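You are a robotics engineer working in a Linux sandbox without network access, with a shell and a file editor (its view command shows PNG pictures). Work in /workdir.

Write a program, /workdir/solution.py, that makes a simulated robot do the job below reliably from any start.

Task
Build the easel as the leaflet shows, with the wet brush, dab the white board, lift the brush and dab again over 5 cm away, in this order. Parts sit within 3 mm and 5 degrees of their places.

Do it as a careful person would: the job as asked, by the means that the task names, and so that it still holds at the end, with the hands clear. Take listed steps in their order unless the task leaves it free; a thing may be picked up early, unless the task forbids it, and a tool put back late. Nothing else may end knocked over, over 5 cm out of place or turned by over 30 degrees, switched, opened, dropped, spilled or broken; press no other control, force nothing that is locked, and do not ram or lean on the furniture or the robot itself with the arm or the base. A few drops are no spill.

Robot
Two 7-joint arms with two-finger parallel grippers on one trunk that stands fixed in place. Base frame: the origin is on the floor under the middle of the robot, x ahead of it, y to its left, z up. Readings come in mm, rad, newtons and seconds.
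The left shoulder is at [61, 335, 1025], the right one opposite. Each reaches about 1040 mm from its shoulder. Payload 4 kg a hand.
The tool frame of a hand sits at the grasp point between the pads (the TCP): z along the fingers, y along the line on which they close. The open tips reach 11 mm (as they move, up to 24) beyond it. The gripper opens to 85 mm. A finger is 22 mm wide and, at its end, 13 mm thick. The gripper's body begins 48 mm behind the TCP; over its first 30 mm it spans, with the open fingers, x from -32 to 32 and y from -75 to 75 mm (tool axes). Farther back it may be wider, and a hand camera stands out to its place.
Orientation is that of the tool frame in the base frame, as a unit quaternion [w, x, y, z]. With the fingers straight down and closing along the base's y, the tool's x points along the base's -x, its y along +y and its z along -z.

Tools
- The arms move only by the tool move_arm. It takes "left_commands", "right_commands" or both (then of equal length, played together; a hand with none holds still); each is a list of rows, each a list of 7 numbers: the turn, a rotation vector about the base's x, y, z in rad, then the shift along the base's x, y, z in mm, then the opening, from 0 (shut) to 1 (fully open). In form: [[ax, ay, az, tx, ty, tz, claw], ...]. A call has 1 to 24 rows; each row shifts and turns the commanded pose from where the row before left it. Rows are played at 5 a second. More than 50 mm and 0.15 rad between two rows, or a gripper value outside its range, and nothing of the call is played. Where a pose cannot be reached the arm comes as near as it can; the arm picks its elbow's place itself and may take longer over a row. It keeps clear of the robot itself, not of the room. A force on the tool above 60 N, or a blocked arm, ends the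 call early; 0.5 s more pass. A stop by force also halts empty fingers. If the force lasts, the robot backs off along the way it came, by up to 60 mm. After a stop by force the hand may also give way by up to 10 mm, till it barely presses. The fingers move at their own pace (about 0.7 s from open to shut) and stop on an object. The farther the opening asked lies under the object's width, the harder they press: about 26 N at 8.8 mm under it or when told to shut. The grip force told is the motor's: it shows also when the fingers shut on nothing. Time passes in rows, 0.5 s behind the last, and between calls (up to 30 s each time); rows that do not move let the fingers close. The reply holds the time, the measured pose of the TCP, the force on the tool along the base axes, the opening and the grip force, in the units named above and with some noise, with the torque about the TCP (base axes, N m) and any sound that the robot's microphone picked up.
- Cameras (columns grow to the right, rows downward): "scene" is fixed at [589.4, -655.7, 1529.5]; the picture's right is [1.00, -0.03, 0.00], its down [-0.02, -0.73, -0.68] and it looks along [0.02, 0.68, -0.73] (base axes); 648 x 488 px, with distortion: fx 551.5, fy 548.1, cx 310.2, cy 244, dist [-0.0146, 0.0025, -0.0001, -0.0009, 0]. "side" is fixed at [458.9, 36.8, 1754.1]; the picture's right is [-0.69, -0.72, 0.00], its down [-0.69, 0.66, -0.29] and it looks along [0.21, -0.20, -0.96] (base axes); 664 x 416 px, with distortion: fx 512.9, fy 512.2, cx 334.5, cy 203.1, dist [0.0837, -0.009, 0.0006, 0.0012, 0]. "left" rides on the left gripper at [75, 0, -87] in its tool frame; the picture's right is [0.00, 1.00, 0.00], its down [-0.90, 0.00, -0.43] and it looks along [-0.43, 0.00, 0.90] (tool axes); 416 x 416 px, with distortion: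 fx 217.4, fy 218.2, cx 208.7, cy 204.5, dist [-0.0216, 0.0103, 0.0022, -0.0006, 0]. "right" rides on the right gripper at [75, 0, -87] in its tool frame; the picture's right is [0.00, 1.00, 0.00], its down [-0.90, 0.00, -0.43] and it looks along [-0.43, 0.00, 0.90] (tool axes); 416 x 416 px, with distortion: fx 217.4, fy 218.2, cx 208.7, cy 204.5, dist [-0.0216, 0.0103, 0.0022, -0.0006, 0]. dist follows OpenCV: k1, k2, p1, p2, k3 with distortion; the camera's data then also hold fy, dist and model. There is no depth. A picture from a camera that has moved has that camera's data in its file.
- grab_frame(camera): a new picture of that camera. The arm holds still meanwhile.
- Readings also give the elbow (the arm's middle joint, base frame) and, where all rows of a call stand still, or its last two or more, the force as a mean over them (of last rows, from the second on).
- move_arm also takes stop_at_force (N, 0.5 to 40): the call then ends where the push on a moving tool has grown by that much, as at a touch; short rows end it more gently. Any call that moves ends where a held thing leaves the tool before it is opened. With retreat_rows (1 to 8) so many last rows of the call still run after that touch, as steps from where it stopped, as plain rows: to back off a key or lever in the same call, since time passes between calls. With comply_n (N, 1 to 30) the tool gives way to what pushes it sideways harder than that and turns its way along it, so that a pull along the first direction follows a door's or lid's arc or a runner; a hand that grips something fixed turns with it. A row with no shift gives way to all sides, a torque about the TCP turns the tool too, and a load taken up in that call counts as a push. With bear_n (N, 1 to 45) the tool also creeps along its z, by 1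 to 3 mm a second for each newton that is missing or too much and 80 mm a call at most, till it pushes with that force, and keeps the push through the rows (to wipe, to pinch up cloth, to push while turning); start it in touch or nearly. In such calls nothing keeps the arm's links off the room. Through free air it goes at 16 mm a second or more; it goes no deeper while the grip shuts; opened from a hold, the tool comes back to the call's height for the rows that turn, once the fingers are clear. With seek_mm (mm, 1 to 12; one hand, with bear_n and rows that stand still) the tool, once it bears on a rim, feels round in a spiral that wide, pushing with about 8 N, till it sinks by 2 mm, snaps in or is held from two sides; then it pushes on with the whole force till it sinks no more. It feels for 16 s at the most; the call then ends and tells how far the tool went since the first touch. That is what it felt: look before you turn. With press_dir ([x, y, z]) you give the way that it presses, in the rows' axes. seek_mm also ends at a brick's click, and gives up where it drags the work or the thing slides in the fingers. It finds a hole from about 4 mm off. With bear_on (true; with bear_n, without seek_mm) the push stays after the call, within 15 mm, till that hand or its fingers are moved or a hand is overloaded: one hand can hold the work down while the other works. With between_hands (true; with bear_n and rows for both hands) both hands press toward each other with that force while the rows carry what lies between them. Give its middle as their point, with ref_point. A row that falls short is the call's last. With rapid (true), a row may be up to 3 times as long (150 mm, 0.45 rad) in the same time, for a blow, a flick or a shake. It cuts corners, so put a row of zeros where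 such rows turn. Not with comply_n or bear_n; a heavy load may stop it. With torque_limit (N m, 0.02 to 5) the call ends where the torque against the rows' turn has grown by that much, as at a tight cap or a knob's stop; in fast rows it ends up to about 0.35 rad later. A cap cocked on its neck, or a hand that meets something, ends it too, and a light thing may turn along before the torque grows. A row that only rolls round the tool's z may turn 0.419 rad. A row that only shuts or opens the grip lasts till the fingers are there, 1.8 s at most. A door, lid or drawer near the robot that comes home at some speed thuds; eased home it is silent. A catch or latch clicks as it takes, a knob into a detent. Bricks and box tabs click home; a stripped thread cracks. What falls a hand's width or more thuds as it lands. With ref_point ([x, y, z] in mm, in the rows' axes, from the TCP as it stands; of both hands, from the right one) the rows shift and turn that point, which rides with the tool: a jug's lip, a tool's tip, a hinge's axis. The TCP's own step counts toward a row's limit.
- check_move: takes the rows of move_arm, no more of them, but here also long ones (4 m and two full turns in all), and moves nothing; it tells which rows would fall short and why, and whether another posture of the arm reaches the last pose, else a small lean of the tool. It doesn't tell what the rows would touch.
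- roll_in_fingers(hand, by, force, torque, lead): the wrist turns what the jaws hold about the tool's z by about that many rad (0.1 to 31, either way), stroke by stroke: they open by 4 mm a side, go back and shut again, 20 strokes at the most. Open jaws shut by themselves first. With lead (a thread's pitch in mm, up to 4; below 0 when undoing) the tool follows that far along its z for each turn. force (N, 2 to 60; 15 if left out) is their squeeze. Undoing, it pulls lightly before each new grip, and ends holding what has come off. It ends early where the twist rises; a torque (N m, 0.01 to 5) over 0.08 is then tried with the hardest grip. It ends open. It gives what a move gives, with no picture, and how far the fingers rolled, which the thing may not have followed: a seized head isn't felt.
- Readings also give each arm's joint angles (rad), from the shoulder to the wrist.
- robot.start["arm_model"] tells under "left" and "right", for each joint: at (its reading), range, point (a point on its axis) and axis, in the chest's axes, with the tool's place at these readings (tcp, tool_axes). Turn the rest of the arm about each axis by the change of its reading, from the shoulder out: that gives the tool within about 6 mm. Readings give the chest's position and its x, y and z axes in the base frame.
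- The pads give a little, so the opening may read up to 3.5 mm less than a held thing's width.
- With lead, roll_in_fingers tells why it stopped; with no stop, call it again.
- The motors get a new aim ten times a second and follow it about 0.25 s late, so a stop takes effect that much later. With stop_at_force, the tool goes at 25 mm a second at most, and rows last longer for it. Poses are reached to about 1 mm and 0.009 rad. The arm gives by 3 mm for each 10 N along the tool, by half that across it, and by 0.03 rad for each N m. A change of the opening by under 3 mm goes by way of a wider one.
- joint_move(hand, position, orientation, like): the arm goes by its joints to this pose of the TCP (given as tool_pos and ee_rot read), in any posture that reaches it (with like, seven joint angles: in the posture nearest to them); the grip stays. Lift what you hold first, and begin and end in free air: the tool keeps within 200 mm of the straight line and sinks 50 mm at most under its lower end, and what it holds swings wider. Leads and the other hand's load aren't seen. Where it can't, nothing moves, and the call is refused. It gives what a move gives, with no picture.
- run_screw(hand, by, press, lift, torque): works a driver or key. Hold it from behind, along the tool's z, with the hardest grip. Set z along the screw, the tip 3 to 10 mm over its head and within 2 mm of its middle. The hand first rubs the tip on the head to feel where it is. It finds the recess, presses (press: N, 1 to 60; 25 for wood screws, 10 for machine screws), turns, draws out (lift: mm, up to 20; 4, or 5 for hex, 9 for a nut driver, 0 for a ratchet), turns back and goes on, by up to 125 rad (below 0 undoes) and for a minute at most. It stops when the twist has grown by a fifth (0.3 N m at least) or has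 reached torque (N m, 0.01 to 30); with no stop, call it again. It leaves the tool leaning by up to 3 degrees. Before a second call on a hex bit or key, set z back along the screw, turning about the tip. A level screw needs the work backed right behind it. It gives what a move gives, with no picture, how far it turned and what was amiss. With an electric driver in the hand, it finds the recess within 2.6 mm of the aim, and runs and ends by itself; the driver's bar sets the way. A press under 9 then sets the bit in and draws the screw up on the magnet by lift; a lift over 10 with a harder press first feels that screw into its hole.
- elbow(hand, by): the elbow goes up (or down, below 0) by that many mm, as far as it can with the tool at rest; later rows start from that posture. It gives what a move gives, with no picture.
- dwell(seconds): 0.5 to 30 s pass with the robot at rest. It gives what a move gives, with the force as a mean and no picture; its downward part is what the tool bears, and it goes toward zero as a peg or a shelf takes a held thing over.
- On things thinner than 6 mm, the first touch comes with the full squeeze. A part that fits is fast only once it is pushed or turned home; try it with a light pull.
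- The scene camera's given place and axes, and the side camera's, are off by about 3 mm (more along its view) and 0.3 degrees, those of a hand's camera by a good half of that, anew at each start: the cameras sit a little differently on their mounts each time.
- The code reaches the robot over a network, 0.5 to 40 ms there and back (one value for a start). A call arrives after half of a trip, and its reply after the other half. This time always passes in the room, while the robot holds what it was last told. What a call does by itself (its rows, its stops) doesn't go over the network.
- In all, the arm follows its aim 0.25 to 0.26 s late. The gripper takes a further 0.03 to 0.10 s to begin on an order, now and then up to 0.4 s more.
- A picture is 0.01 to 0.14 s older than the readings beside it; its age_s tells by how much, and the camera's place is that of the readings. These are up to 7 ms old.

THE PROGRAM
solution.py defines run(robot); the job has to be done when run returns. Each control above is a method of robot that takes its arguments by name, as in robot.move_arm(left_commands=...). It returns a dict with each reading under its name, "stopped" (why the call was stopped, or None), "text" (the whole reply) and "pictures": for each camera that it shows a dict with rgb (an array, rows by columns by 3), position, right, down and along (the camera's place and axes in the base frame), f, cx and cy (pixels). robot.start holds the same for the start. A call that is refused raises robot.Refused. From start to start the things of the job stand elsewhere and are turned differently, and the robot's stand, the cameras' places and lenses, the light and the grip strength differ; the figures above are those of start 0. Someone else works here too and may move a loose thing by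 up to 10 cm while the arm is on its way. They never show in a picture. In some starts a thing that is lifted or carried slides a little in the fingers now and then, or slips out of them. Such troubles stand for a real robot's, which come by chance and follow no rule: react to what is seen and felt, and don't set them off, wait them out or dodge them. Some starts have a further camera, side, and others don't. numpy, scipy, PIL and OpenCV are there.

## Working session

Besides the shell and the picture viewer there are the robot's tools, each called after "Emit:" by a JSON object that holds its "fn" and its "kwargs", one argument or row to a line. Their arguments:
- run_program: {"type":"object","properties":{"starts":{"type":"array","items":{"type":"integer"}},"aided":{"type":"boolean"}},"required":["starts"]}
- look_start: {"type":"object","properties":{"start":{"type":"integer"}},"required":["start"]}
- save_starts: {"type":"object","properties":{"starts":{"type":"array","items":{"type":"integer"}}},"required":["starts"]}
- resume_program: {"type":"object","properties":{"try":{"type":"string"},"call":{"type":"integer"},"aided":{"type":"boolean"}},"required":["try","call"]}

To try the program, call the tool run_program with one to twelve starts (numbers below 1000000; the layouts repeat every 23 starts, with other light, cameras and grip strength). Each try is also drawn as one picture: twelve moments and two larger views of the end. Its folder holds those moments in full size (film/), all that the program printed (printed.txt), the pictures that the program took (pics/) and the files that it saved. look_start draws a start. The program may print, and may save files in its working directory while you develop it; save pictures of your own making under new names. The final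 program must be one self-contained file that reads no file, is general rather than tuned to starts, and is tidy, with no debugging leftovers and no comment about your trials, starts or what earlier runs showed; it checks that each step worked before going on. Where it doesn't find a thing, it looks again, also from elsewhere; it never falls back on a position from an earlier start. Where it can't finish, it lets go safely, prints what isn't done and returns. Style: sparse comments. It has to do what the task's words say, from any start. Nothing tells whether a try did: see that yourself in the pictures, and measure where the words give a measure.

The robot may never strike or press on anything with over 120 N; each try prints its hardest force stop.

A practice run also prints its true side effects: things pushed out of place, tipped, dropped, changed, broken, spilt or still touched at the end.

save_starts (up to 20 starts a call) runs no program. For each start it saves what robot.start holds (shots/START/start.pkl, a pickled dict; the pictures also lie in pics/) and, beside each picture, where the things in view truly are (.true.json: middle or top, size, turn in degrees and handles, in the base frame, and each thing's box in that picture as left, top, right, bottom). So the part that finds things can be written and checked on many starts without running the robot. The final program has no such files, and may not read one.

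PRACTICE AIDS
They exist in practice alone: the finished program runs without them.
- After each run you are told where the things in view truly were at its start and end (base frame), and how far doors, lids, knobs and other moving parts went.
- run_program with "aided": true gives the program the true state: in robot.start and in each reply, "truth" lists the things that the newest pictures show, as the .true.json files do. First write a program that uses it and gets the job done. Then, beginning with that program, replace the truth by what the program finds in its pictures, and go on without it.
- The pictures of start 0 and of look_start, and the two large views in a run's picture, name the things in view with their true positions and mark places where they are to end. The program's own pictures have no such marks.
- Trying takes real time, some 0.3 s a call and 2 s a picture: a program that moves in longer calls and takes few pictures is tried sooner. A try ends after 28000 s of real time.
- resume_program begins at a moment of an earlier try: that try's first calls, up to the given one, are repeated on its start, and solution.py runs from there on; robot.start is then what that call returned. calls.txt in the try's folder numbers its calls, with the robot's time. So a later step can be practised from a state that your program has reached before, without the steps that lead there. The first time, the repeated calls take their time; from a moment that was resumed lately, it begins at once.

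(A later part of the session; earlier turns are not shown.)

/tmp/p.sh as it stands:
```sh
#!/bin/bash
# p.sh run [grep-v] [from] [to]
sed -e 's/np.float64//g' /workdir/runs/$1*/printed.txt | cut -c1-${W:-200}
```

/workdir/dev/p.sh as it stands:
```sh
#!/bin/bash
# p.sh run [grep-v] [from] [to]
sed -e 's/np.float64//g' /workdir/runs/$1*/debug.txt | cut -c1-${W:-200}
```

```bash
cd /workdir; ls runs/035_start14; W=170 dev/p.sh 035_start14 | head -150
```

```text
calls.txt
debug.txt
film
film.png
log.pkl
pics
printed.txt
solution.py
state_end.pkl
state_foot.pkl
state_survey.pkl
== survey call 42 t 117 cpu 31 [(0.69, 0.72), (0.7, 0.8), (0.83, 0.84), (0.78, 0.9), [(0.96), (0.78), (0.8), (0.87)], (-1, 0.97, 6.1), (-1, 1.03, 11.6), (-1.6170961932070
   stayed foot 1.0 [442. 444.] [ 0.26 -0.02  0.    0.  ]
   squeeze None [17.  -1.2 -0.2] [-18.   -2.4   3.6]
   squeeze None [ 8.7 15.8  1.9] [-10.9 -13.5   1.1]
   squeeze None [-6.1 18.6  4.5] [  7.8 -17.5   0.4]
   part [-3.9 14.   2.1] [  6.4 -14.1  -0.3] 160.2
   part [-2.  10.   1.4] [ 5.  -9.5 -0.3] 160.3
   part [-1.2  7.  -1.1] [ 2.3 -5.5 -2.7] 160.8
   part [ 0.8  3.3 -1.5] [ 0.4 -3.5 -1.4] 161.1
   part [-0.4  0.2  0.6] [ 0.2 -0.3  0.1] 162.4
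   part [ 0.3  0.8 -0.9] [ 0.2  0.  -0.1] 170.3
   stayed foot 1.0 [771. 774.] [ 9.39 -0.54 -0.    0.7 ]
   foot 11 17 [ 676.76  111.29  741.09 -160.75   -0.      0.  ] [-9.67 20.37 -0.   -1.67 -0.    0.  ]
   stayed foot 0.85 [225. 264.] [ 0.1   0.72  0.   -0.  ]
   squeeze None [-9.7 14.3  7.2] [  2.2 -11.9   1.4]
   squeeze None [-19.8   7.8   1.7] [20.3 -3.1  0. ]
   part [-14.1   4.8   0.1] [13.7 -3.3 -0.7] 154.4
   part [-9.   2.1 -2.9] [ 8.8 -2.9 -0.6] 154.4
   part [-1.8  1.6 -0.7] [ 3.1 -2.2 -0.5] 154.7
   part [0.2 0.1 0.5] [ 1.5 -0.5 -1.2] 156.4
   part [ 0.2 -0.5 -0.2] [ 0.2  1.  -0.3] 165.3
   stayed foot 0.99 [769. 774.] [-2.74 -2.83 -0.   -1.19]
   foot 5 5 [ 636.73  109.43  741.09 -112.53   -0.      0.  ] [-11.14   6.44  -0.    -1.78  -0.     0.  ]
   stayed foot 0.88 [224. 254.] [0.31 0.53 0.   0.03]
   squeeze None [-17.8   6.8   7.5] [13.7 -3.9  0.7]
   squeeze None [-16.2   6.9   3.5] [21.  -2.6  0.5]
   part [-11.9   3.4   0.3] [15.3 -3.7  0.2] 153.2
   part [-8.4  3.1 -2.8] [ 9.2 -2.7  1.1] 153.7
   part [-2.8  1.  -1.7] [ 3.  -2.7 -0.4] 154.4
   part [0.7 0.4 0.1] [ 1.6 -0.9  0.6] 156.9
   part [ 0.4  0.5 -0.5] [-0.8  0.  -0.4] 163.3
   stayed foot 0.99 [767. 771.] [-1.27 -0.51 -0.   -1.39]
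   foot 2 2 [ 619.87  100.19  741.09 -104.8    -0.      0.  ] [-1.43  2.9  -0.   -2.27 -0.    0.  ]
== foot call 123 t 279 cpu 52 [(1.0), (0.88), (0.85), (0.92), (1.0), (0.9), (0.85), (0.92), (0.99), (0.9), (0.85), (0.92), (0.99), (0.9), (0.84), (0.91)]
   slot cheek 0.82 [ 0.01  0.44 -0.02  0.06  0.33  0.07]
   slot cheek 0.79 [-0.12  0.4   0.01  0.26  0.37  0.09]
   slot cross bar 0.85 [-0.09  0.39 -0.03 -0.11 -0.07 -0.75]
   stayed parts tray 0.83 [136. 150. 131. 160. 147. 185.  64.  76.] [-0.05 -0.14 -0.   -0.07]
   there cheek 0.81 [130. 160.]
   hold cheek left 4 0.6 0.0 5 [-0.46  0.76 -0.99  2.12 -1.3  -0.85  1.18]
   slot cheek 1.0 [-0.31  0.01  0.    0.26 -0.11  0.14]
   slot cheek 0.88 [ 0.12 -0.54  0.02  0.03 -0.18 -0.02]
   slot cross bar 0.75 [-0.09 -0.23 -0.01  0.39 -0.07  1.05]
   stayed parts tray 0.92 [ 85.  98. 252. 252. 113. 129.  61.  81.] [ 0.21  0.25  0.   -0.15]
   there cheek 1.0 [244. 244.]
   approach None [ 0.71 -0.05 -0.46  0.36 -0.29  0.05] [0.7 0.5 0.1]
   width 5.0 [-0.5  0.5 -0.6]
   lifted None 4.7 [ 0.2  0.6 -0.5]
Setback: the cheek slipped out of the fingers.
    Traceback (most recent call last):
  File "solution.py", line 1905, in attempt
    return step()
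  File "solution.py", line 1751, in install
    views = self.seat(thing, group)
  File "solution.py", line 1690, in seat
    hover = hovers[self.bring(thing, base, hovers, np.arange(len(hovers)), [above(0, 0, 0)] * len(hovers))]
                   ~~~~~~~~~~^^^^^^^^^^^^^^^^^^^^^^^^^^^^^^^^^^^^^^^^^^^^^^^^^^^^^^^^^^^^^^^^^^^^^^^^^^^^^
  File "solution.py", line 1656, in bring
    i = arm.travel(goals @ back, costs, 0 if last else 3, lambda i, q: arm.chain.follow(q, [ends[i] @ back]) is not None)
  File "solution.py", line 898, in travel
    if self.play(path) or (2 < distance(self.T, goals[i])[0] < 15 and self.move(goals[i], stop_at_force=10)):
       ~~~~~~~~~^^^^^^
  File "solution.py", line 723, in play
    reply = self.call("move_arm", **{f"{self.side}_commands": rows[i:i + 24]}, **options)
  File "solution.py", line 712, in call
    raise Slipped(arm, arm.unload())
<run_path>.Slipped: the cheek slipped out of the fingers

   locate cheek [609.27  58.57 801.09]
     try 0.05 [  50. 1044.] [628.44 291.64 833.74] [ 0.03 -1.   -0.09] [ 0.01 -0.09  1.  ]
     try 0.15 [ 51. 346.] [608.1   58.21 806.04] [-0.24 -0.97  0.03] [0.04 0.02 1.  ]
     try 0.88 [ 889. 1014.] [656.66 271.6  826.93] [-0.19 -0.98  0.  ] [-0.  0.  1.]
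     try 0.88 [ 888. 1014.] [656.66 271.6  826.91] [-0.19 -0.98  0.  ] [-0.  0.  1.]
     try 0.86 [833. 971.] [656.5  271.45 826.7 ] [-0.18 -0.98 -0.  ] [-0.01 -0.    1.  ]
     try 0.49 [438. 893.] [662.84 270.33 826.06] [0.18 0.98 0.  ] [ 0.09 -0.02  1.  ]
     try 0.44 [362. 818.] [660.15 269.99 822.28] [0.15 0.99 0.05] [ 0.01 -0.05  1.  ]
     try 0.44 [425. 973.] [650.86 267.95 826.3 ] [-0.15 -0.98 -0.14] [-0.18 -0.11  0.98]
     try 0.25 [186. 758.] [652.34 268.81 829.23] [-0.31  0.95  0.06] [0.32 0.04 0.94]
     try 0.34 [323. 951.] [652.54 273.12 826.23] [0.09 1.   0.03] [ 0.31 -0.06  0.95]
     try 0.03 [  51. 1611.] [634.66 299.93 831.78] [ 0.05 -1.    0.02] [0.03 0.02 1.  ]
     try 0.86 [1470. 1707.] [656.34 271.17 827.77] [-0.19 -0.98  0.  ] [-0.01  0.    1.  ]
     try 0.86 [1476. 1707.] [656.34 271.17 827.76] [-0.19 -0.98 -0.  ] [-0.01  0.    1.  ]
     try 0.45 [ 676. 1501.] [662.28 270.03 826.28] [0.18 0.98 0.  ] [ 0.08 -0.02  1.  ]
     try 0.35 [ 473. 1333.] [657.32 269.75 823.35] [0.18 0.98 0.04] [-0.06 -0.03  1.  ]
     try 0.36 [ 488. 1344.] [660.18 270.34 822.15] [0.15 0.99 0.04] [ 0.   -0.04  1.  ]
     try 0.44 [ 736. 1657.] [663.97 269.76 830.73] [0.18 0.98 0.  ] [ 0.11 -0.02  0.99]
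     try 0.32 [ 568. 1799.] [650.78 267.82 826.47] [-0.16 -0.98 -0.14] [-0.18 -0.11  0.98]
     try 0.32 [ 497. 1572.] [663.34 271.51 827.29] [0.07 1.   0.02] [ 0.12 -0.03  0.99]
     try 0.28 [ 416. 1510.] [673.79 271.1  825.83] [0.07 1.   0.03] [-0.06 -0.02  1.  ]
   there cheek 0.75 [122. 163.]
Setback: the cheek is out of reach.
    Traceback (most recent call last):
  File "solution.py", line 1556, in take
    arm, hold = self.reach_for(thing, [hold for hold in thing.way.holds() if group is thing.home[0] or not hold.twist], base, places)
                ~~~~~~~~~~~~~~^^^^^^^^^^^^^^^^^^^^^^^^^^^^^^^^^^^^^^^^^^^^^^^^^^^^^^^^^^^^^^^^^^^^^^^^^^^^^^^^^^^^^^^^^^^^^^^^^^^^^^^
  File "solution.py", line 1510, in reach_for
    raise NoWay(f"the {thing.name} is out of reach")
<run_path>.NoWay: the cheek is out of reach

During handling of the above exception, another exception occurred:

Traceback (most recent call last):
  File "solution.py", line 1905, in attempt
    return step()
  File "solution.py", line 1749, in install
    self.get(thing, base, places)
    ~~~~~~~~^^^^^^^^^^^^^^^^^^^^^
  File "solution.py", line 1630, in get
    self.take(thing, base, places)
    ~~~~~~~~~^^^^^^^^^^^^^^^^^^^^^
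  File "solution.py", line 1558, in take
    arm, hold = self.reach_for(thing, thing.way.other_holds(), base, None)
                ~~~~~~~~~~~~~~^^^^^^^^^^^^^^^^^^^^^^^^^^^^^^^^^^^^^^^^^^^^
  File "solution.py", line 1510, in reach_for
    raise NoWay(f"the {thing.name} is out of reach")
<run_path>.NoWay: the cheek is out of reach

   there cheek 0.76 [114. 150.]
Setback: the cheek is out of reach.
    Traceback (most recent call last):
  File "solution.py", line 1556, in take
    arm, hold = self.reach_for(thing, [hold for hold in thing.way.holds() if group is thing.home[0] or not hold.twist], base, places)
                ~~~~~~~~~~~~~~^^^^^^^^^^^^^^^^^^^^^^^^^^^^^^^^^^^^^^^^^^^^^^^^^^^^^^^^^^^^^^^^^^^^^^^^^^^^^^^^^^^^^^^^^^^^^^^^^^^^^^^
  File "solution.py", line 1510, in reach_for
    raise NoWay(f"the {thing.name} is out of reach")
<run_path>.NoWay: the cheek is out of reach

During handling of the above exception, another exception occurred:

Traceback (most recent call last):
  File "solution.py", line 1905, in attempt
    return step()
  File "solution.py", line 1749, in install
    self.get(thing, base, places)
    ~~~~~~~~^^^^^^^^^^^^^^^^^^^^^
  File "solution.py", line 1630, in get
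    self.take(thing, base, places)
    ~~~~~~~~~^^^^^^^^^^^^^^^^^^^^^
  File "solution.py", line 1558, in take
    arm, hold = self.reach_for(thing, thing.way.other_holds(), base, None)
                ~~~~~~~~~~~~~~^^^^^^^^^^^^^^^^^^^^^^^^^^^^^^^^^^^^^^^^^^^^
  File "solution.py", line 1510, in reach_for
    raise NoWay(f"the {thing.name} is out of reach")
<run_path>.NoWay: the cheek is out of reach

   there cheek 0.81 [104. 128.]
Setback: the cheek is out of reach.
    Traceback (most recent call last):
  File "solution.py", line 1556, in take
    arm, hold = self.reach_for(thing, [hold for hold in thing.way.holds() if group is thing.home[0] or not hold.twist], base, places)
```

View /workdir/runs/035_start14/film.png

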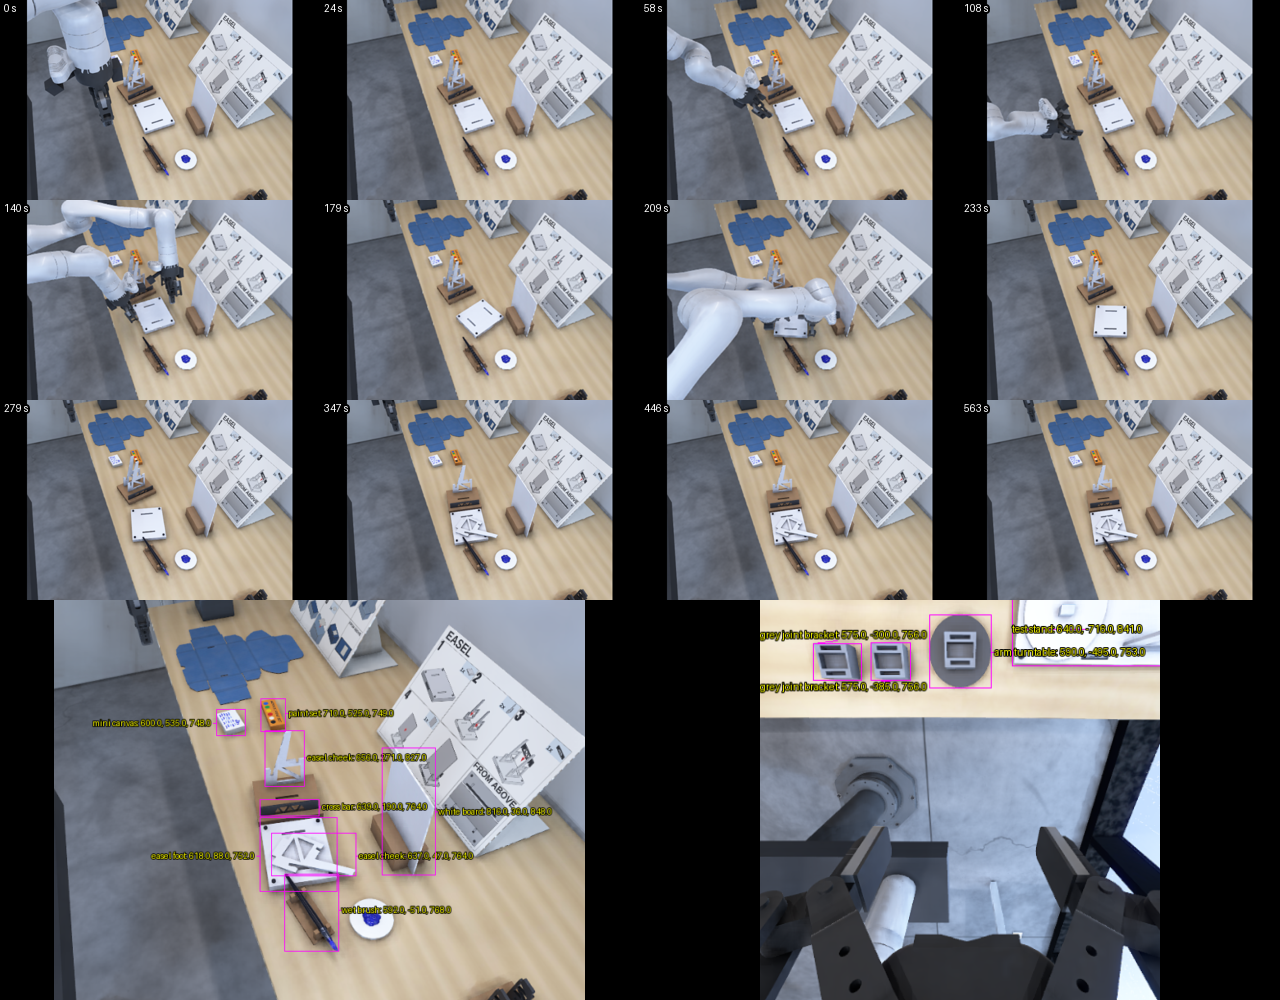

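```bash
cd /workdir; cat src/a_head.py src/b_shapes.py src/c_sight.py; cat /tmp/plan.txt; ps aux | grep python | head
```

```text
"""Build the easel from the leaflet, then dab its board twice with the wet brush.

Things are found by fitting their shapes to the pictures; every move is tried on a model
of the arms and the table first. Units are mm and rad, and poses are 4 x 4 matrices.
"""
import itertools
from collections import namedtuple
from contextlib import suppress
from functools import partial

import cv2
import numpy as np
from scipy.ndimage import distance_transform_edt, grey_erosion, uniform_filter1d
from scipy.spatial import ConvexHull
from scipy.spatial.distance import cdist
from scipy.spatial.transform import Rotation

X, Y, Z = np.eye(3)
DEG = np.pi / 180


class Trouble(Exception):
    """A step did not work out."""


class NoWay(Trouble):
    """An arm cannot get where it was asked to; it has not moved."""


class Slipped(Trouble):
    """A held thing has left the fingers of an arm."""

    def __init__(self, arm, thing):
        super().__init__(f"the {thing.name} slipped out of the fingers")
        self.arm, self.thing = arm, thing


# ---------------------------------------------------------------- poses

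def unit(v):
    v = np.asarray(v, float)
    return v / np.maximum(np.linalg.norm(v, axis=-1, keepdims=True), 1e-9)


def wrap(angle):
    return (angle + np.pi) % (2 * np.pi) - np.pi


def pose(place=(0, 0, 0), axes=None):
    T = np.eye(4)
    T[:3, 3] = place
    if axes is not None:
        T[:3, :3] = axes
    return T


def shift(*v):
    return pose(np.ravel(v))


def turn(vector, about=(0, 0, 0)):
    R = Rotation.from_rotvec(vector).as_matrix()
    return pose(about - R @ about, R)


def flat(x, y, z, yaw):
    return shift(x, y, z) @ turn(Z * yaw)


def inv(T):
    return np.linalg.inv(T)


def apply(T, points):
    return np.asarray(points, float) @ T[:3, :3].T + T[:3, 3]


def yaw_of(T):
    return np.arctan2(T[1, 0], T[0, 0])


def rotvec(R):
    return Rotation.from_matrix(R.reshape(-1, 3, 3)).as_rotvec().reshape(R.shape[:-1])


def gap(A, B):
    """Turn and shift, along the base's axes, that take A to B."""
    spin = rotvec(B[..., :3, :3] @ np.swapaxes(A[..., :3, :3], -1, -2))
    return np.concatenate([spin, B[..., :3, 3] - A[..., :3, 3]], -1)


def distance(A, B):
    d = gap(A, B)
    return np.linalg.norm(d[3:]), np.linalg.norm(d[:3])


def line(A, B, step=20.0, swing=0.08):
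    d = gap(A, B)
    n = int(max(1, np.ceil(np.linalg.norm(d[3:]) / step), np.ceil(np.linalg.norm(d[:3]) / swing)))
    return [pose(A[:3, 3] + d[3:] * t, turn(d[:3] * t)[:3, :3] @ A[:3, :3])
            for t in np.arange(1, n + 1) / n]


def tool(place, along, closing):
    z = unit(along)
    y = unit(closing - z * np.dot(closing, z))
    return pose(place, np.array([np.cross(y, z), y, z]).T)


def heading(azimuth, dip=0.0):
    return np.array([np.cos(azimuth) * np.cos(dip), np.sin(azimuth) * np.cos(dip), -np.sin(dip)])


# ---------------------------------------------------------------- shapes

def lattice(*axes):
    return np.array(list(itertools.product(*map(np.atleast_1d, axes))), float)


def box(x0, x1, y0, y1, z0, z1):
    return lattice((x0, x1), (y0, y1), (z0, z1))


def fence(x, y, z):
    return np.vstack([lattice((-x, x), np.linspace(-y, y, 6)[1:-1], z), lattice(np.linspace(-x, x, 6)[1:-1], (-y, y), z)])


def plate(outline, thickness):
    """A convex (y, z) outline, given a thickness along x."""
    return np.array([(x, y, z) for x in (-thickness / 2, thickness / 2) for y, z in outline], float)


def rod(y0, r0, y1, r1):
    return np.array([(r * np.cos(a), y, r * np.sin(a)) for y, r in ((y0, r0), (y1, r1)) for a in np.arange(12) * np.pi / 6])


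def frame(x0, x1, y0, y1, z):
    return np.array([(x0, y0, z), (x1, y0, z), (x1, y1, z), (x0, y1, z)], float)


def along_edge(a, b, spacing=3.0):
    n = max(1, int(np.linalg.norm(b - a) / spacing))
    return [np.r_[a + (b - a) * (i + 0.5) / n, unit(b - a)] for i in range(n)]


class Shape:
    """Convex solids and how they look.

    A tint is a mix of colours that drops across the outline, or across a loop drawn on the shape.
    A probe is a set of points, the shade expected there and a weight.
    """

    def __init__(self, tint, solids, probes, loop_tint=None, loops=()):
        self.corners, self.probes = np.vstack(solids), probes
        self.trust = 0.2 if tint == DULL else 1.0
        self.white = probes[0][1] == WHITE
        faces, edges = [], []
        for corners in solids:
            planes = ConvexHull(corners).equations
            planes = planes[np.unique(planes.round(3) + 0.0, axis=0, return_index=True)[1]]
            faces.append(planes)
            on = np.abs(corners @ planes[:, :3].T + planes[:, 3]) < 1e-3
            for i, j in itertools.combinations(range(len(planes)), 2):
                ends = corners[on[:, i] & on[:, j]]
                if len(ends) > 1:
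                    a = ends[np.linalg.norm(ends - ends[0], axis=1).argmax()]
                    b = ends[np.linalg.norm(ends - a, axis=1).argmax()]
                    edges += [np.r_[e, planes[i, :3], planes[j, :3]] for e in along_edge(a, b)]
        most = max(map(len, faces))
        self.planes = np.array([f[np.arange(most) % len(f)] for f in faces])
        edges = np.array(edges)
        cells = np.unique(np.floor(edges[:, :3] / 9), axis=0, return_index=True)[1]
        self.balls = np.c_[edges[cells, :3], np.full(len(cells), 3.0)]
        drawn = [np.r_[e, np.zeros(6), loop_tint] for loop in loops for a, b in zip(loop, np.roll(loop, -1, 0))
                 for e in along_edge(a, b)]
        self.edges = np.array(drawn + [np.r_[e, tint] for e in edges if tint])
        self.centre = (self.corners.min(0) + self.corners.max(0)) / 2
        self.radius = np.linalg.norm(self.corners - self.centre, axis=1).max()

    def clearance(self, points):
        return (points @ self.planes[..., :3].reshape(-1, 3).T + self.planes[..., 3].ravel()).reshape(
            points.shape[:-1] + self.planes.shape[:2]).max(-1).min(-1)

    def depth(self, origin, rays):
        """How many ray lengths from the origin each ray first meets the shape."""
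        height = self.planes[..., :3] @ origin + self.planes[..., 3]
        slope = np.tensordot(rays, self.planes[..., :3], (1, 2)) + 1e-12
        t = -height / slope
        enter = np.where(slope < 0, t, -np.inf).max(-1)
        leave = np.where(slope > 0, t, np.inf).min(-1)
        return np.where((enter < leave) & (enter > 0), enter, np.inf).min(-1)


WHITE, DARK, BROWN, BLUE, TABLE = range(5)
COOL, BRIGHT, DIM, DULL = (-0.9, 0, 1.0), (0, 0.3, 0.4), (-0.9, -0.25, 0.4), (1.2, -1.2, -0.9)

# The foot's front, with the label, and a cheek's hook lie toward their own -y.
FOOT_TOP, SLOT_X, TENON, LEAN = 18.0, 45.0, 12.0, 15 * DEG
FOOT = Shape(None, [box(-75, 75, -65, 65, 0, FOOT_TOP)],
             [(fence(68, 58, FOOT_TOP), WHITE, 1), (lattice((-25, 0, 25), (-30, 0, 30), FOOT_TOP), WHITE, 0.5),
              (lattice((-66, 66), (-56, 56), 21), WHITE, -0.3), (lattice((-45, 45), (-15, 0, 15), FOOT_TOP), WHITE, -0.3),
              (fence(86, 76, 9), WHITE, -1)],
             BRIGHT, [frame(-75, 75, -65, 65, FOOT_TOP)]
             + [frame(x - 3, x + 3, -24.5, 24.5, FOOT_TOP)[::-1] for x in (-SLOT_X, SLOT_X)])
CHEEK_POINTS = [(-24, 0), (24, 0), (24, 12), (-24, 12), (-43, 12), (45, 12), (45, 82), (33, 82), (33, 72),
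                (27.5, 72), (27.5, 80.5), (26, 82), (5.7, 82), (19.7, 162), (7.6, 162), (-25, 42.2), (-30.7, 43.8),
                (-27, 58.4), (-29.3, 63.8), (-38.9, 63.8), (-12.7, 60.2), (-16.7, 20.2), (32.1, 20.2),
                (-4.1, 64), (37, 64), (37, 26.5)]
CHEEK_PIECES = [(0, 1, 2, 3), (4, 5, 22, 21), (5, 6, 7, 8, 24, 25), (22, 5, 25, 23, 20), (23, 24, 8, 9),
                (23, 9, 10, 11, 12), (20, 23, 12, 13, 14, 15), (4, 21, 20, 15), (4, 15, 16), (4, 16, 17, 18, 19)]
CHEEK = Shape(COOL, [plate([CHEEK_POINTS[i] for i in piece], 5) for piece in CHEEK_PIECES],
              [(np.array([(0, -32, 24), (0, -34, 48), (0, -10, 72), (0, 18, 72), (0, 40, 72), (0, -2, 96), (0, 4, 120),
                          (0, 10, 144)]), WHITE, 1), (np.array([(0, -26, 120), (0, 32, 120), (0, -18, 144)]), WHITE, -0.3)])
BAR = Shape(DIM, [box(-2.5, 2.5, -62, 62, 10, 30)]
            + [box(-2.5, 2.5, a, b, 0, 10) for a, b in ((-62, -48), (-42, 42), (48, 62))],
            [(lattice(0, np.linspace(-56, 56, 8), 26), DARK, 1)], (0, 0.6, 0.8), [frame(-2.5, 2.5, -62, 62, 30)])
BOARD = Shape(COOL, [box(-2, 2, -76, 76, 0, 203)],
              [(np.vstack([lattice(0, (-68, 68), (14, 34, 54, 110, 190)), lattice(0, (-40, 0, 40), 54)]), WHITE, 1.5),
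               (lattice(0, (-85, 85), (14, 34, 54)), WHITE, -0.7)])
TRAY = Shape(DULL, [box(-60, 60, -70, 70, 0, 18)], [(fence(53, 63, 18), BROWN, 1), (fence(72, 82, 9), BROWN, -0.5)])
BLOCK = Shape(DULL, [box(-35, 35, -55, 55, 0, 50)],
              [(lattice((-29, -8), (-48, 0, 48), (15, 45)), BROWN, 1.5), (lattice(-55, (-50, 0, 50), 15), TABLE, 0.5)])
TIP = 90.0
BRUSH = Shape(DIM, [rod(-90, 0.6, -84, 2.6), rod(-84, 2.6, -40, 4.7), rod(-40, 4.7, 15, 6), rod(15, 6, 42, 5.7), rod(42, 5.7, 80, 3.8),
                    rod(80, 3.8, TIP, 1)],
              [(lattice(0, np.arange(-72, 40, 12), 0), DARK, 1), (lattice(0, (70, 76, 82), 0), BLUE, 0.5),
               (lattice((-13, 13), (-72, -20, 20, 76), 0), DARK, -0.7), (lattice((-13, 13), 76, 0), BLUE, -0.5)])
REST = Shape(DULL, [box(-22, 22, -50, 50, 0, 6)]
             + [box(x - 4, x + 4, y - 4, y + 4, 6, 30) for x in (-11.5, 11.5) for y in (-42, 42)],
             [(lattice((-16, 16), (-42, -14, 14, 42), 6), BROWN, 0.7), (fence(36, 62, 0), TABLE, 0.3)])

# Places in the foot's frame, and the brush's on its rest. The bar's and the board's own x is their normal.
CHEEK_PLACES = [shift(x, 0, FOOT_TOP - TENON) for x in (SLOT_X, -SLOT_X)]
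BAR_PLACES = [flat(0, 30.25, FOOT_TOP - TENON + 62, yaw) for yaw in (np.pi / 2, -np.pi / 2)]
BOARD_PLACE = shift(0, -27.85, FOOT_TOP - TENON + 43) @ turn(-X * LEAN) @ turn(Z * np.pi / 2)
BRUSH_PLACE = shift(Z * 28)
DAB_HEIGHT = 90.0


def dab_pose(across, off, azimuth, dip):
    """The brush in the foot's frame, with its tip that far off the board's face."""
    spot = apply(BOARD_PLACE, (-2 - off, across, DAB_HEIGHT))
    return shift(spot) @ turn(Z * azimuth * DEG) @ turn(-X * dip * DEG) @ shift(-Y * TIP)


# A hold: the thing's pose in the tool frame, the width between the pads, the opening to come with,
# how unwelcome it is, how far the closing fingers turn the thing where it stands, and how far
# the fingers go on beyond the pose, feeling for the table.
Hold = namedtuple("Hold", "grip span opening cost twist press", defaults=[0.0, 0.0])


def pinch(y, z, azimuth, dip, side):
    """A grip on the two faces of a plate, at that spot and pointing that way (degrees)."""
    return inv(tool((0, y, z), heading(azimuth * DEG, dip * DEG), side * X))


def pinches(shape, thickness):
    """Holds on a plate from all round."""
    holds, pad = [], lattice((-7, 0, 7), 0, (8, 14, 20))
    for dip, aside in lattice(np.arange(0, 360, 20), np.linspace(-0.6, 0.6, 7) * shape.radius):
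        along = heading(np.pi / 2, dip * DEG)
        spots = shape.centre + np.cross(X, along) * aside + along * np.arange(-shape.radius - 25, shape.radius, 4)[:, None]
        grips = [pinch(y, z, 90, dip, 1) for _, y, z in spots]
        firm = [grip for grip in grips if np.mean(shape.clearance(apply(inv(grip), pad)) < 0) > 0.7]
        holds += [Hold(turn(Z * roll) @ grip, thickness, thickness + 14, 3 + np.linalg.norm(apply(grip, shape.centre)) / 50)
                  for grip in firm[:1] for roll in (0, np.pi)]
    return holds


def rim_holds(spots, faces=(X, -X)):
    """Holds for a thing that lies flat, each across a width: (middle, closing direction, width, cost)."""
    return [Hold(shift(Z * (tip_reach(width) + 2)) @ turn(Y * lean * DEG) @ inv(tool(middle, face, side * np.array(closing))),
                 width, width + 14, cost + abs(lean) / 8, press=6)
            for middle, closing, width, cost in spots for face in faces for side in (1, -1) for lean in (0, 10, -10)]


def tip_reach(width):
    return 24 - 13 * (width / 85) ** 2


def cheek_holds():
    return [Hold(shift(Z * 6) @ pinch((z - 102) / 4, z, 90, dip, side), 5, 14, abs(dip - 45) / 30 + (z - 74) / 30)
            for dip, z, side in lattice((62, 53, 44, 35), (74, 88), (1, -1))]


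def bar_holds():
    return [Hold(pinch(way * off, 39, way * 90, dip, side), 5, 16, (90 - dip) / 40 + abs(off) / 40)
            for (dip, off), way, side in itertools.product(
                ((90, 0), (80, 0), (80, 12), (70, 12), (70, 22), (70, -15), (60, 22), (60, -15)), (1, -1), (1, -1))]


def board_holds():
    return [Hold(pinch(way * 79, z, -way * 90, dip, side), 4, min(85, 22 + 3.6 * twist),
                 (twist / 11) ** 2 + abs(z - 100) / 90 * (0.3 + twist / 10), way * twist * DEG)
            for (dip, z), twist, way, side in itertools.product(
                ((10, 110), (25, 100), (40, 100), (25, 150), (45, 160), (55, 195)), (0, 4, 8, 11, 14, 17, 20), (1, -1), (1, -1))]


def brush_holds():
    return [Hold(pinch(y, 7, 90, dip, side), 11, 30, abs(dip - 70) / 40 + (side > 0) + (y > 0))
            for dip, side, y in lattice((108, 90, 75, 60), (1, -1), (-8, 18))]


# How a thing is handled: its usual holds and those for when it has fallen, how far it is lifted out,
# how deep it sinks into its place, where it may wait above, the force that ends the descent, how it is
# set off and tilted on the way in, the offsets to try if it catches, from where the other hand watches
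# (degrees aside, dip, distance) and how far off it may be let go (degrees, then mm, in its own axes).
Way = namedtuple("Way", "holds other_holds lift depth hovers force entry misses watch slack")
UPRIGHT = heading(np.pi / 2, 12.5 * DEG)
CHEEK_WAY = Way(
    cheek_holds, lambda: pinches(CHEEK, 5) + rim_holds([((0, -0.2, 100), UPRIGHT, 18, 2), ((0, 4.3, 120), UPRIGHT, 16, 2.3),
                                                        ((0, 9.8, 145), UPRIGHT, 13.5, 2.6), ((0, 0, -1), Y, 48, 3)]),
    60, TENON, [(0, 0, 55), (0, 0, 40), (0, 0, 26)], 9, np.eye(4),
    [(1.4, 0), (-1.4, 0), (0, 1.4), (0, -1.4)], (55, 35, 220), (3.5, 9, 9, 3, 3, 3))
BAR_WAY = Way(
    bar_holds, lambda: pinches(BAR, 5) + rim_holds([((0, y, 15), Z, 30, 2) for y in (-28, 28)]),
    45, 20, [(0, 10, 58), (0, 2, 44), (0, 0, 32)], 3, shift(Y * 4) @ turn(X * 3 * DEG, BAR_PLACES[0][:3, 3] + Z * 10),
    [(1.2, 0), (-1.2, 0), (0, 1), (2.2, 0), (-2.2, 0)], (25, 35, 230), (3.5, 9, 9, 3, 3, 3))
BOARD_WAY = Way(
    board_holds, lambda: pinches(BOARD, 4),
    80, 21, [(0, -14, 55), (0, -12, 40), (0, -6, 34)], 4, shift(-Y * 1.5),
    [(0, -1.5), (0, 1), (0, 0)], (5, 52, 300), (1.2, 9, 9, 4, 1.3, 3.5))
BRUSH_WAY = Way(
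    brush_holds, lambda: rim_holds([((0, y, 0), X, 11, 1) for y in (-8, 18)], [-Z]),
    40, 8, [(0, 0, 40), (0, 0, 25), (0, 25, 40)], 3, np.eye(4),
    [(1.5, 0), (-1.5, 0)], (50, 30, 260), (5, 90, 5, 4, 10, 4))


class Thing:
    """A shape at a pose; while an arm holds it, the grip is its pose in the tool frame."""

    def __init__(self, name, shape, T, way=None):
        self.name, self.shape, self.T, self.way = name, shape, T, way
        self.holder = self.grip = self.home = self.place = None
        self.matches = []

    def at(self, *point):
        return apply(self.T, np.ravel(point))

    def move(self, T):
        self.T = T
        if self.holder:
            self.grip = inv(self.holder.T) @ T

# ---------------------------------------------------------------- sight

WHITE_ON_TABLE = np.array([1.09, 1.17, 1.34])


def ramp(value, low, high):
    return np.clip((value - low) / (high - low), 0, 1)


def nudge(delta):
    return shift(delta[3:]) @ turn(delta[:3])


def sample(image, pixels):
    grid = pixels.reshape(len(pixels), -1, 2).astype(np.float32)
    values = cv2.remap(image, grid[..., 0], grid[..., 1], cv2.INTER_LINEAR, borderMode=cv2.BORDER_CONSTANT)
    return values.reshape(pixels.shape[:-1] + image.shape[2:])


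class Camera:
    """What is known of a camera's error on its mount: a turn and a shift in its own axes."""

    def __init__(self, degrees, mm):
        self.error = np.zeros(6)
        self.spread = np.repeat([degrees * DEG, mm], 3)
        self.table_colour = np.array([200.0, 183.0, 157.0])


class View:
    """One picture, with the hands as they stood. Colours are relative to the table's."""

    def __init__(self, picture, camera, world):
        axes = np.array([picture[name] for name in ("right", "down", "along")]).T
        self.given = pose(picture["position"], Rotation.from_matrix(axes).as_matrix())
        self.camera, self.world = camera, world
        self.K = np.array([[picture["f"], 0, picture["cx"]], [0, picture.get("fy", picture["f"]), picture["cy"]], [0, 0, 1.0]])
        self.dist = np.array(picture.get("dist", np.zeros(5)), float)
        self.hands = {arm: arm.T for arm in world.arms}
        rgb = np.asarray(picture["rgb"], np.float32)
        h, w = rgb.shape[:2]
        pixels = np.stack(np.meshgrid(np.arange(2, w, 4), np.arange(2, h, 4)), -1)
        rays = self.rays(pixels)
        covered = np.zeros(rays.shape[:2], bool)
        for arm in world.arms:
            centres, radii = arm.body()
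            for centre, radius in zip(centres - self.T[:3, 3], radii):
                if centre @ centre > (radius + 6) ** 2:
                    covered |= rays @ centre > np.sqrt(centre @ centre - radius ** 2)
        self.free = cv2.resize(1 - covered.astype(np.float32), (w, h))
        self.free[[0, 1, -2, -1]] = self.free[:, [0, 1, -2, -1]] = 0
        pixels, rays = pixels[~covered][::7], rays[~covered][::7]
        ground = self.on_level(rays, world.table)
        bare = (np.abs(ground[:, 0] - 740) < 190) & (np.abs(ground[:, 1]) < 500) & (rays[:, 2] < 0)
        bare &= np.isinf(self.depth(rays, world.things))
        if bare.sum() > 25:
            camera.table_colour = np.median(rgb[pixels[bare, 1], pixels[bare, 0]], 0)
        self.rgb = (rgb / camera.table_colour).astype(np.float32)
        self.burnt = ramp(rgb.min(-1), 245, 252)
        # In a bright picture, white has less room to stand out from the table.
        white = np.minimum(WHITE_ON_TABLE, 255 / camera.table_colour)
        self.contrast = np.clip((white[2] - white[0]) / (WHITE_ON_TABLE[2] - WHITE_ON_TABLE[0]), 0.35, 1)

    @property
    def T(self):
        return self.given @ nudge(self.camera.error)

    def rays(self, pixels):
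        plane = cv2.undistortPoints(pixels.reshape(-1, 1, 2).astype(float), self.K, self.dist)[:, 0]
        return unit(np.c_[plane, np.ones(len(plane))] @ self.T[:3, :3].T).reshape(pixels.shape[:-1] + (3,))

    def on_level(self, rays, z):
        return self.T[:3, 3] + rays * ((z - self.T[2, 3]) / np.minimum(rays[..., 2:], -1e-6))

    def project(self, points):
        p = apply(inv(self.T), points)
        depth = np.maximum(p[..., 2], 1e-3)
        x, y = np.clip(p[..., 0] / depth, -1.3, 1.3), np.clip(p[..., 1] / depth, -1.3, 1.3)
        r = x * x + y * y
        k1, k2, p1, p2, k3 = self.dist
        radial = 1 + r * (k1 + r * (k2 + r * k3))
        bent = [x * radial + 2 * p1 * x * y + p2 * (r + 2 * x * x), y * radial + p1 * (r + 2 * y * y) + 2 * p2 * x * y]
        return np.stack(bent, -1) * self.K[[0, 1], [0, 1]] + self.K[:2, 2]

    def place(self, thing):
        """Where the thing stood when the picture was taken."""
        return self.hands[thing.holder] @ thing.grip if thing.holder in self.hands else thing.T

    def depth(self, rays, things):
        depth = np.full(len(rays), np.inf)
        for thing in things:
            back = inv(self.place(thing))
            origin, local = apply(back, self.T[:3, 3]), rays @ back[:3, :3].T
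            toward = thing.shape.centre - origin
            near = toward @ toward - (unit(local) @ toward) ** 2 < thing.shape.radius ** 2
            depth[near] = np.minimum(depth[near], thing.shape.depth(origin, local[near]))
        return depth

    def sees(self, points, things):
        sight = points - self.T[:3, 3]
        clear = (1 - self.depth(sight, things)) * np.linalg.norm(sight, axis=1) < 2
        return clear & (sample(self.free, self.project(points)) > 0.9)

    def shades(self):
        """How white, dark, brown, blue and table-like each pixel is."""
        r, g, b = np.moveaxis(self.rgb, -1, 0)
        cool = (b - r) / (b + r + 0.05)
        blue = ramp(cool, 0.27, 0.38) * ramp(b - g, 0.25, 0.4)
        white = ramp(cool / self.contrast, 0.04, 0.1) * ramp(g, 0.6, 0.85) * (1 - blue)
        dark = (1 - ramp(r, 0.35, 0.65)) * ramp(cool, -0.06, 0.02) * (1 - blue)
        brown = (1 - ramp(cool, -0.06, -0.02)) * (1 - ramp(g, 0.7, 0.82))
        table = (1 - ramp(np.abs(cool), 0.05, 0.09)) * ramp(g, 0.7, 0.82) * (1 - np.maximum(white, self.burnt))
        return np.stack([white, dark, brown, blue, table], -1).astype(np.float32)

    def edges(self, thing, reach):
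        """Find the thing's edges near where they are expected.

        Returns the expected points, how far each shifts across its edge in the picture per mm
        that it moves, how many pixels out the edge was found, how sure that is, and how plain it should be.
        """
        T, eye = self.place(thing), self.T[:3, 3]
        edges = thing.shape.edges
        points = apply(T, edges[:, :3])
        tangent, first, second = (edges[:, i:i + 3] @ T[:3, :3].T for i in (3, 6, 9))
        sight = points - eye
        drawn = ~edges[:, 6:12].any(1)
        across = unit(np.cross(sight, tangent))
        across *= np.where(drawn, 1, np.sign(np.sum(across * (first + second), 1)))[:, None]
        keep = drawn | (np.sum(first * sight, 1) * np.sum(second * sight, 1) < 0)
        keep &= np.linalg.norm(np.cross(unit(sight), tangent), axis=1) > 0.25
        size = np.linalg.norm(sight, axis=1, keepdims=True) / self.K[0, 0]
        if keep.any():
            keep[keep] = self.sees((points + 0.3 * across)[keep], {thing, *self.world.things})
        for pixels in (1.0, 2.5):
            outside = np.isinf(self.depth((sight + across * size * pixels)[keep], [thing]))
            keep[keep] = (outside != drawn[keep]) | drawn.all()
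        if not keep.any():
            return np.zeros((0, 3)), np.zeros((0, 3)), np.zeros(0), np.zeros(0), np.zeros(0)
        alike = [other for other in self.world.things if other is not thing and other.shape.white and thing.shape.white]
        faint = np.isfinite(self.depth((sight + across * size * 2)[keep], alike))
        points, across, tangent = points[keep], across[keep], tangent[keep]
        behind = self.on_level(sight[keep], self.world.table)[:, 0]
        off_table = ~drawn[keep] & ((behind < self.world.edge + 5) | (behind > 960) | (sight[keep, 2] > 0))
        at = self.project(points)
        along = unit(self.project(points + tangent) - at)
        normal = along[:, ::-1] * (1, -1)
        gain = np.sum((self.project(points + across * 0.1) - at) * normal, 1, keepdims=True) * 10
        normal *= np.sign(gain)
        steps = np.arange(-reach - 1, reach + 1.01, 0.25)
        grid = at[:, None, None] + normal[:, None, None] * steps[:, None, None] + along[:, None, None] * np.arange(-1, 2)[:, None]
        profile = sample(self.rgb, grid).mean(2)
        change = profile[:, :-6] - profile[:, 6:]
        drop = np.sum(change * edges[keep, None, 12:], -1) / (self.contrast if thing.shape.white else 1)
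        drop[off_table] = 0.5 * np.linalg.norm(change[off_table], axis=-1)
        drop[faint] = 1.5 * np.abs(change[faint, :, 1])
        drop *= sample(self.free, grid[:, 3:-3, 1]) > 0.5
        steps = steps[3:-3]
        peak = (drop[:, 1:-1] >= drop[:, :-2]) & (drop[:, 1:-1] > drop[:, 2:])
        score = peak * np.sqrt(np.maximum(drop[:, 1:-1], 0)) * np.exp(-0.5 * (steps[1:-1] / reach) ** 2)
        best, rows = score.argmax(1) + 1, np.arange(len(at))
        height = drop[rows, best] * (score.max(1) > 0)
        share = np.maximum(0, drop - 0.6 * height[:, None]) * (np.abs(steps - steps[best, None]) < 1.3) + 1e-9
        plain = np.where(faint, 0.3, np.where(off_table, 0.6, 1.0))
        return points, across * np.abs(gain), share @ steps / share.sum(1) * (height > 0), ramp(height, 0.04, 0.16) * plain, plain


def fit(groups, views, freedom, cameras=(), reaches=(6, 4, 3, 2, 2)):
    """Move rigid groups of things, and the cameras named, till their edges match the pictures.

    The freedom is how far a group may be off: turns, then shifts, along its first thing's axes.
    Each thing is left with its matches: for each view, how many edge points fit and how many were in sight.
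    """
    items = [group[0] for group in groups] + list(cameras)
    spread = np.concatenate([freedom] * len(groups) + [camera.spread for camera in cameras])
    state = np.concatenate([np.zeros(6 * len(groups))] + [camera.error for camera in cameras])
    for reach in reaches:
        H, b = np.diag(spread ** -2.0), -state / spread ** 2
        for group in groups:
            for thing in group:
                thing.matches = []
                for view in views:
                    points, gain, offset, sure, plain = view.edges(thing, reach)
                    J = np.zeros((len(points), len(state)))
                    for item, T, sign in ((group[0], view.place(group[0]), 1), (view.camera, view.T, -1)):
                        if item in items:
                            k = 6 * items.index(item)
                            J[:, k:k + 6] = sign * np.c_[np.cross(points - T[:3, 3], gain) @ T[:3, :3], gain @ T[:3, :3]]
                    # Glare and blur move all of a thing's edges out or in alike.
                    glare = np.clip(np.median(np.r_[offset[sure > 0.5], 0]), -0.4, 0.9) * (reach < 4)
                    weight = sure * thing.shape.trust / (1 + ((offset - glare) / (0.3 * reach)) ** 2) / (0.5 * reach) ** 2
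                    total, pull = weight.sum() + 6, J.T @ weight
                    H += J.T @ (J * weight[:, None]) - np.outer(pull, pull) / total
                    b += J.T @ (offset * weight) - pull * (offset @ weight) / total
                    thing.matches.append((float(np.sum(sure * (np.abs(offset - glare) < 0.5 * reach))), plain.sum()))
        step = np.linalg.solve(H, b).reshape(-1, 6)
        state += step.ravel()
        for group, delta in zip(groups, step):
            carry(group, group[0].T @ nudge(delta))
        for camera, delta in zip(cameras, step[len(groups):]):
            camera.error = camera.error + delta
    return min(match(group) for group in groups)


def match(group):
    found, expected = sum(np.sum(thing.matches, 0) * np.sqrt(thing.shape.trust) for thing in group)
    return found / max(expected, 20)


def carry(group, T):
    """Put the first of the group at that pose; the others go with it."""
    change = T @ inv(group[0].T)
    for thing in group:
        thing.move(change @ thing.T)
agent     6022  0.0  0.0   4320  2684 ?        S    13:44   0:00 grep python
```

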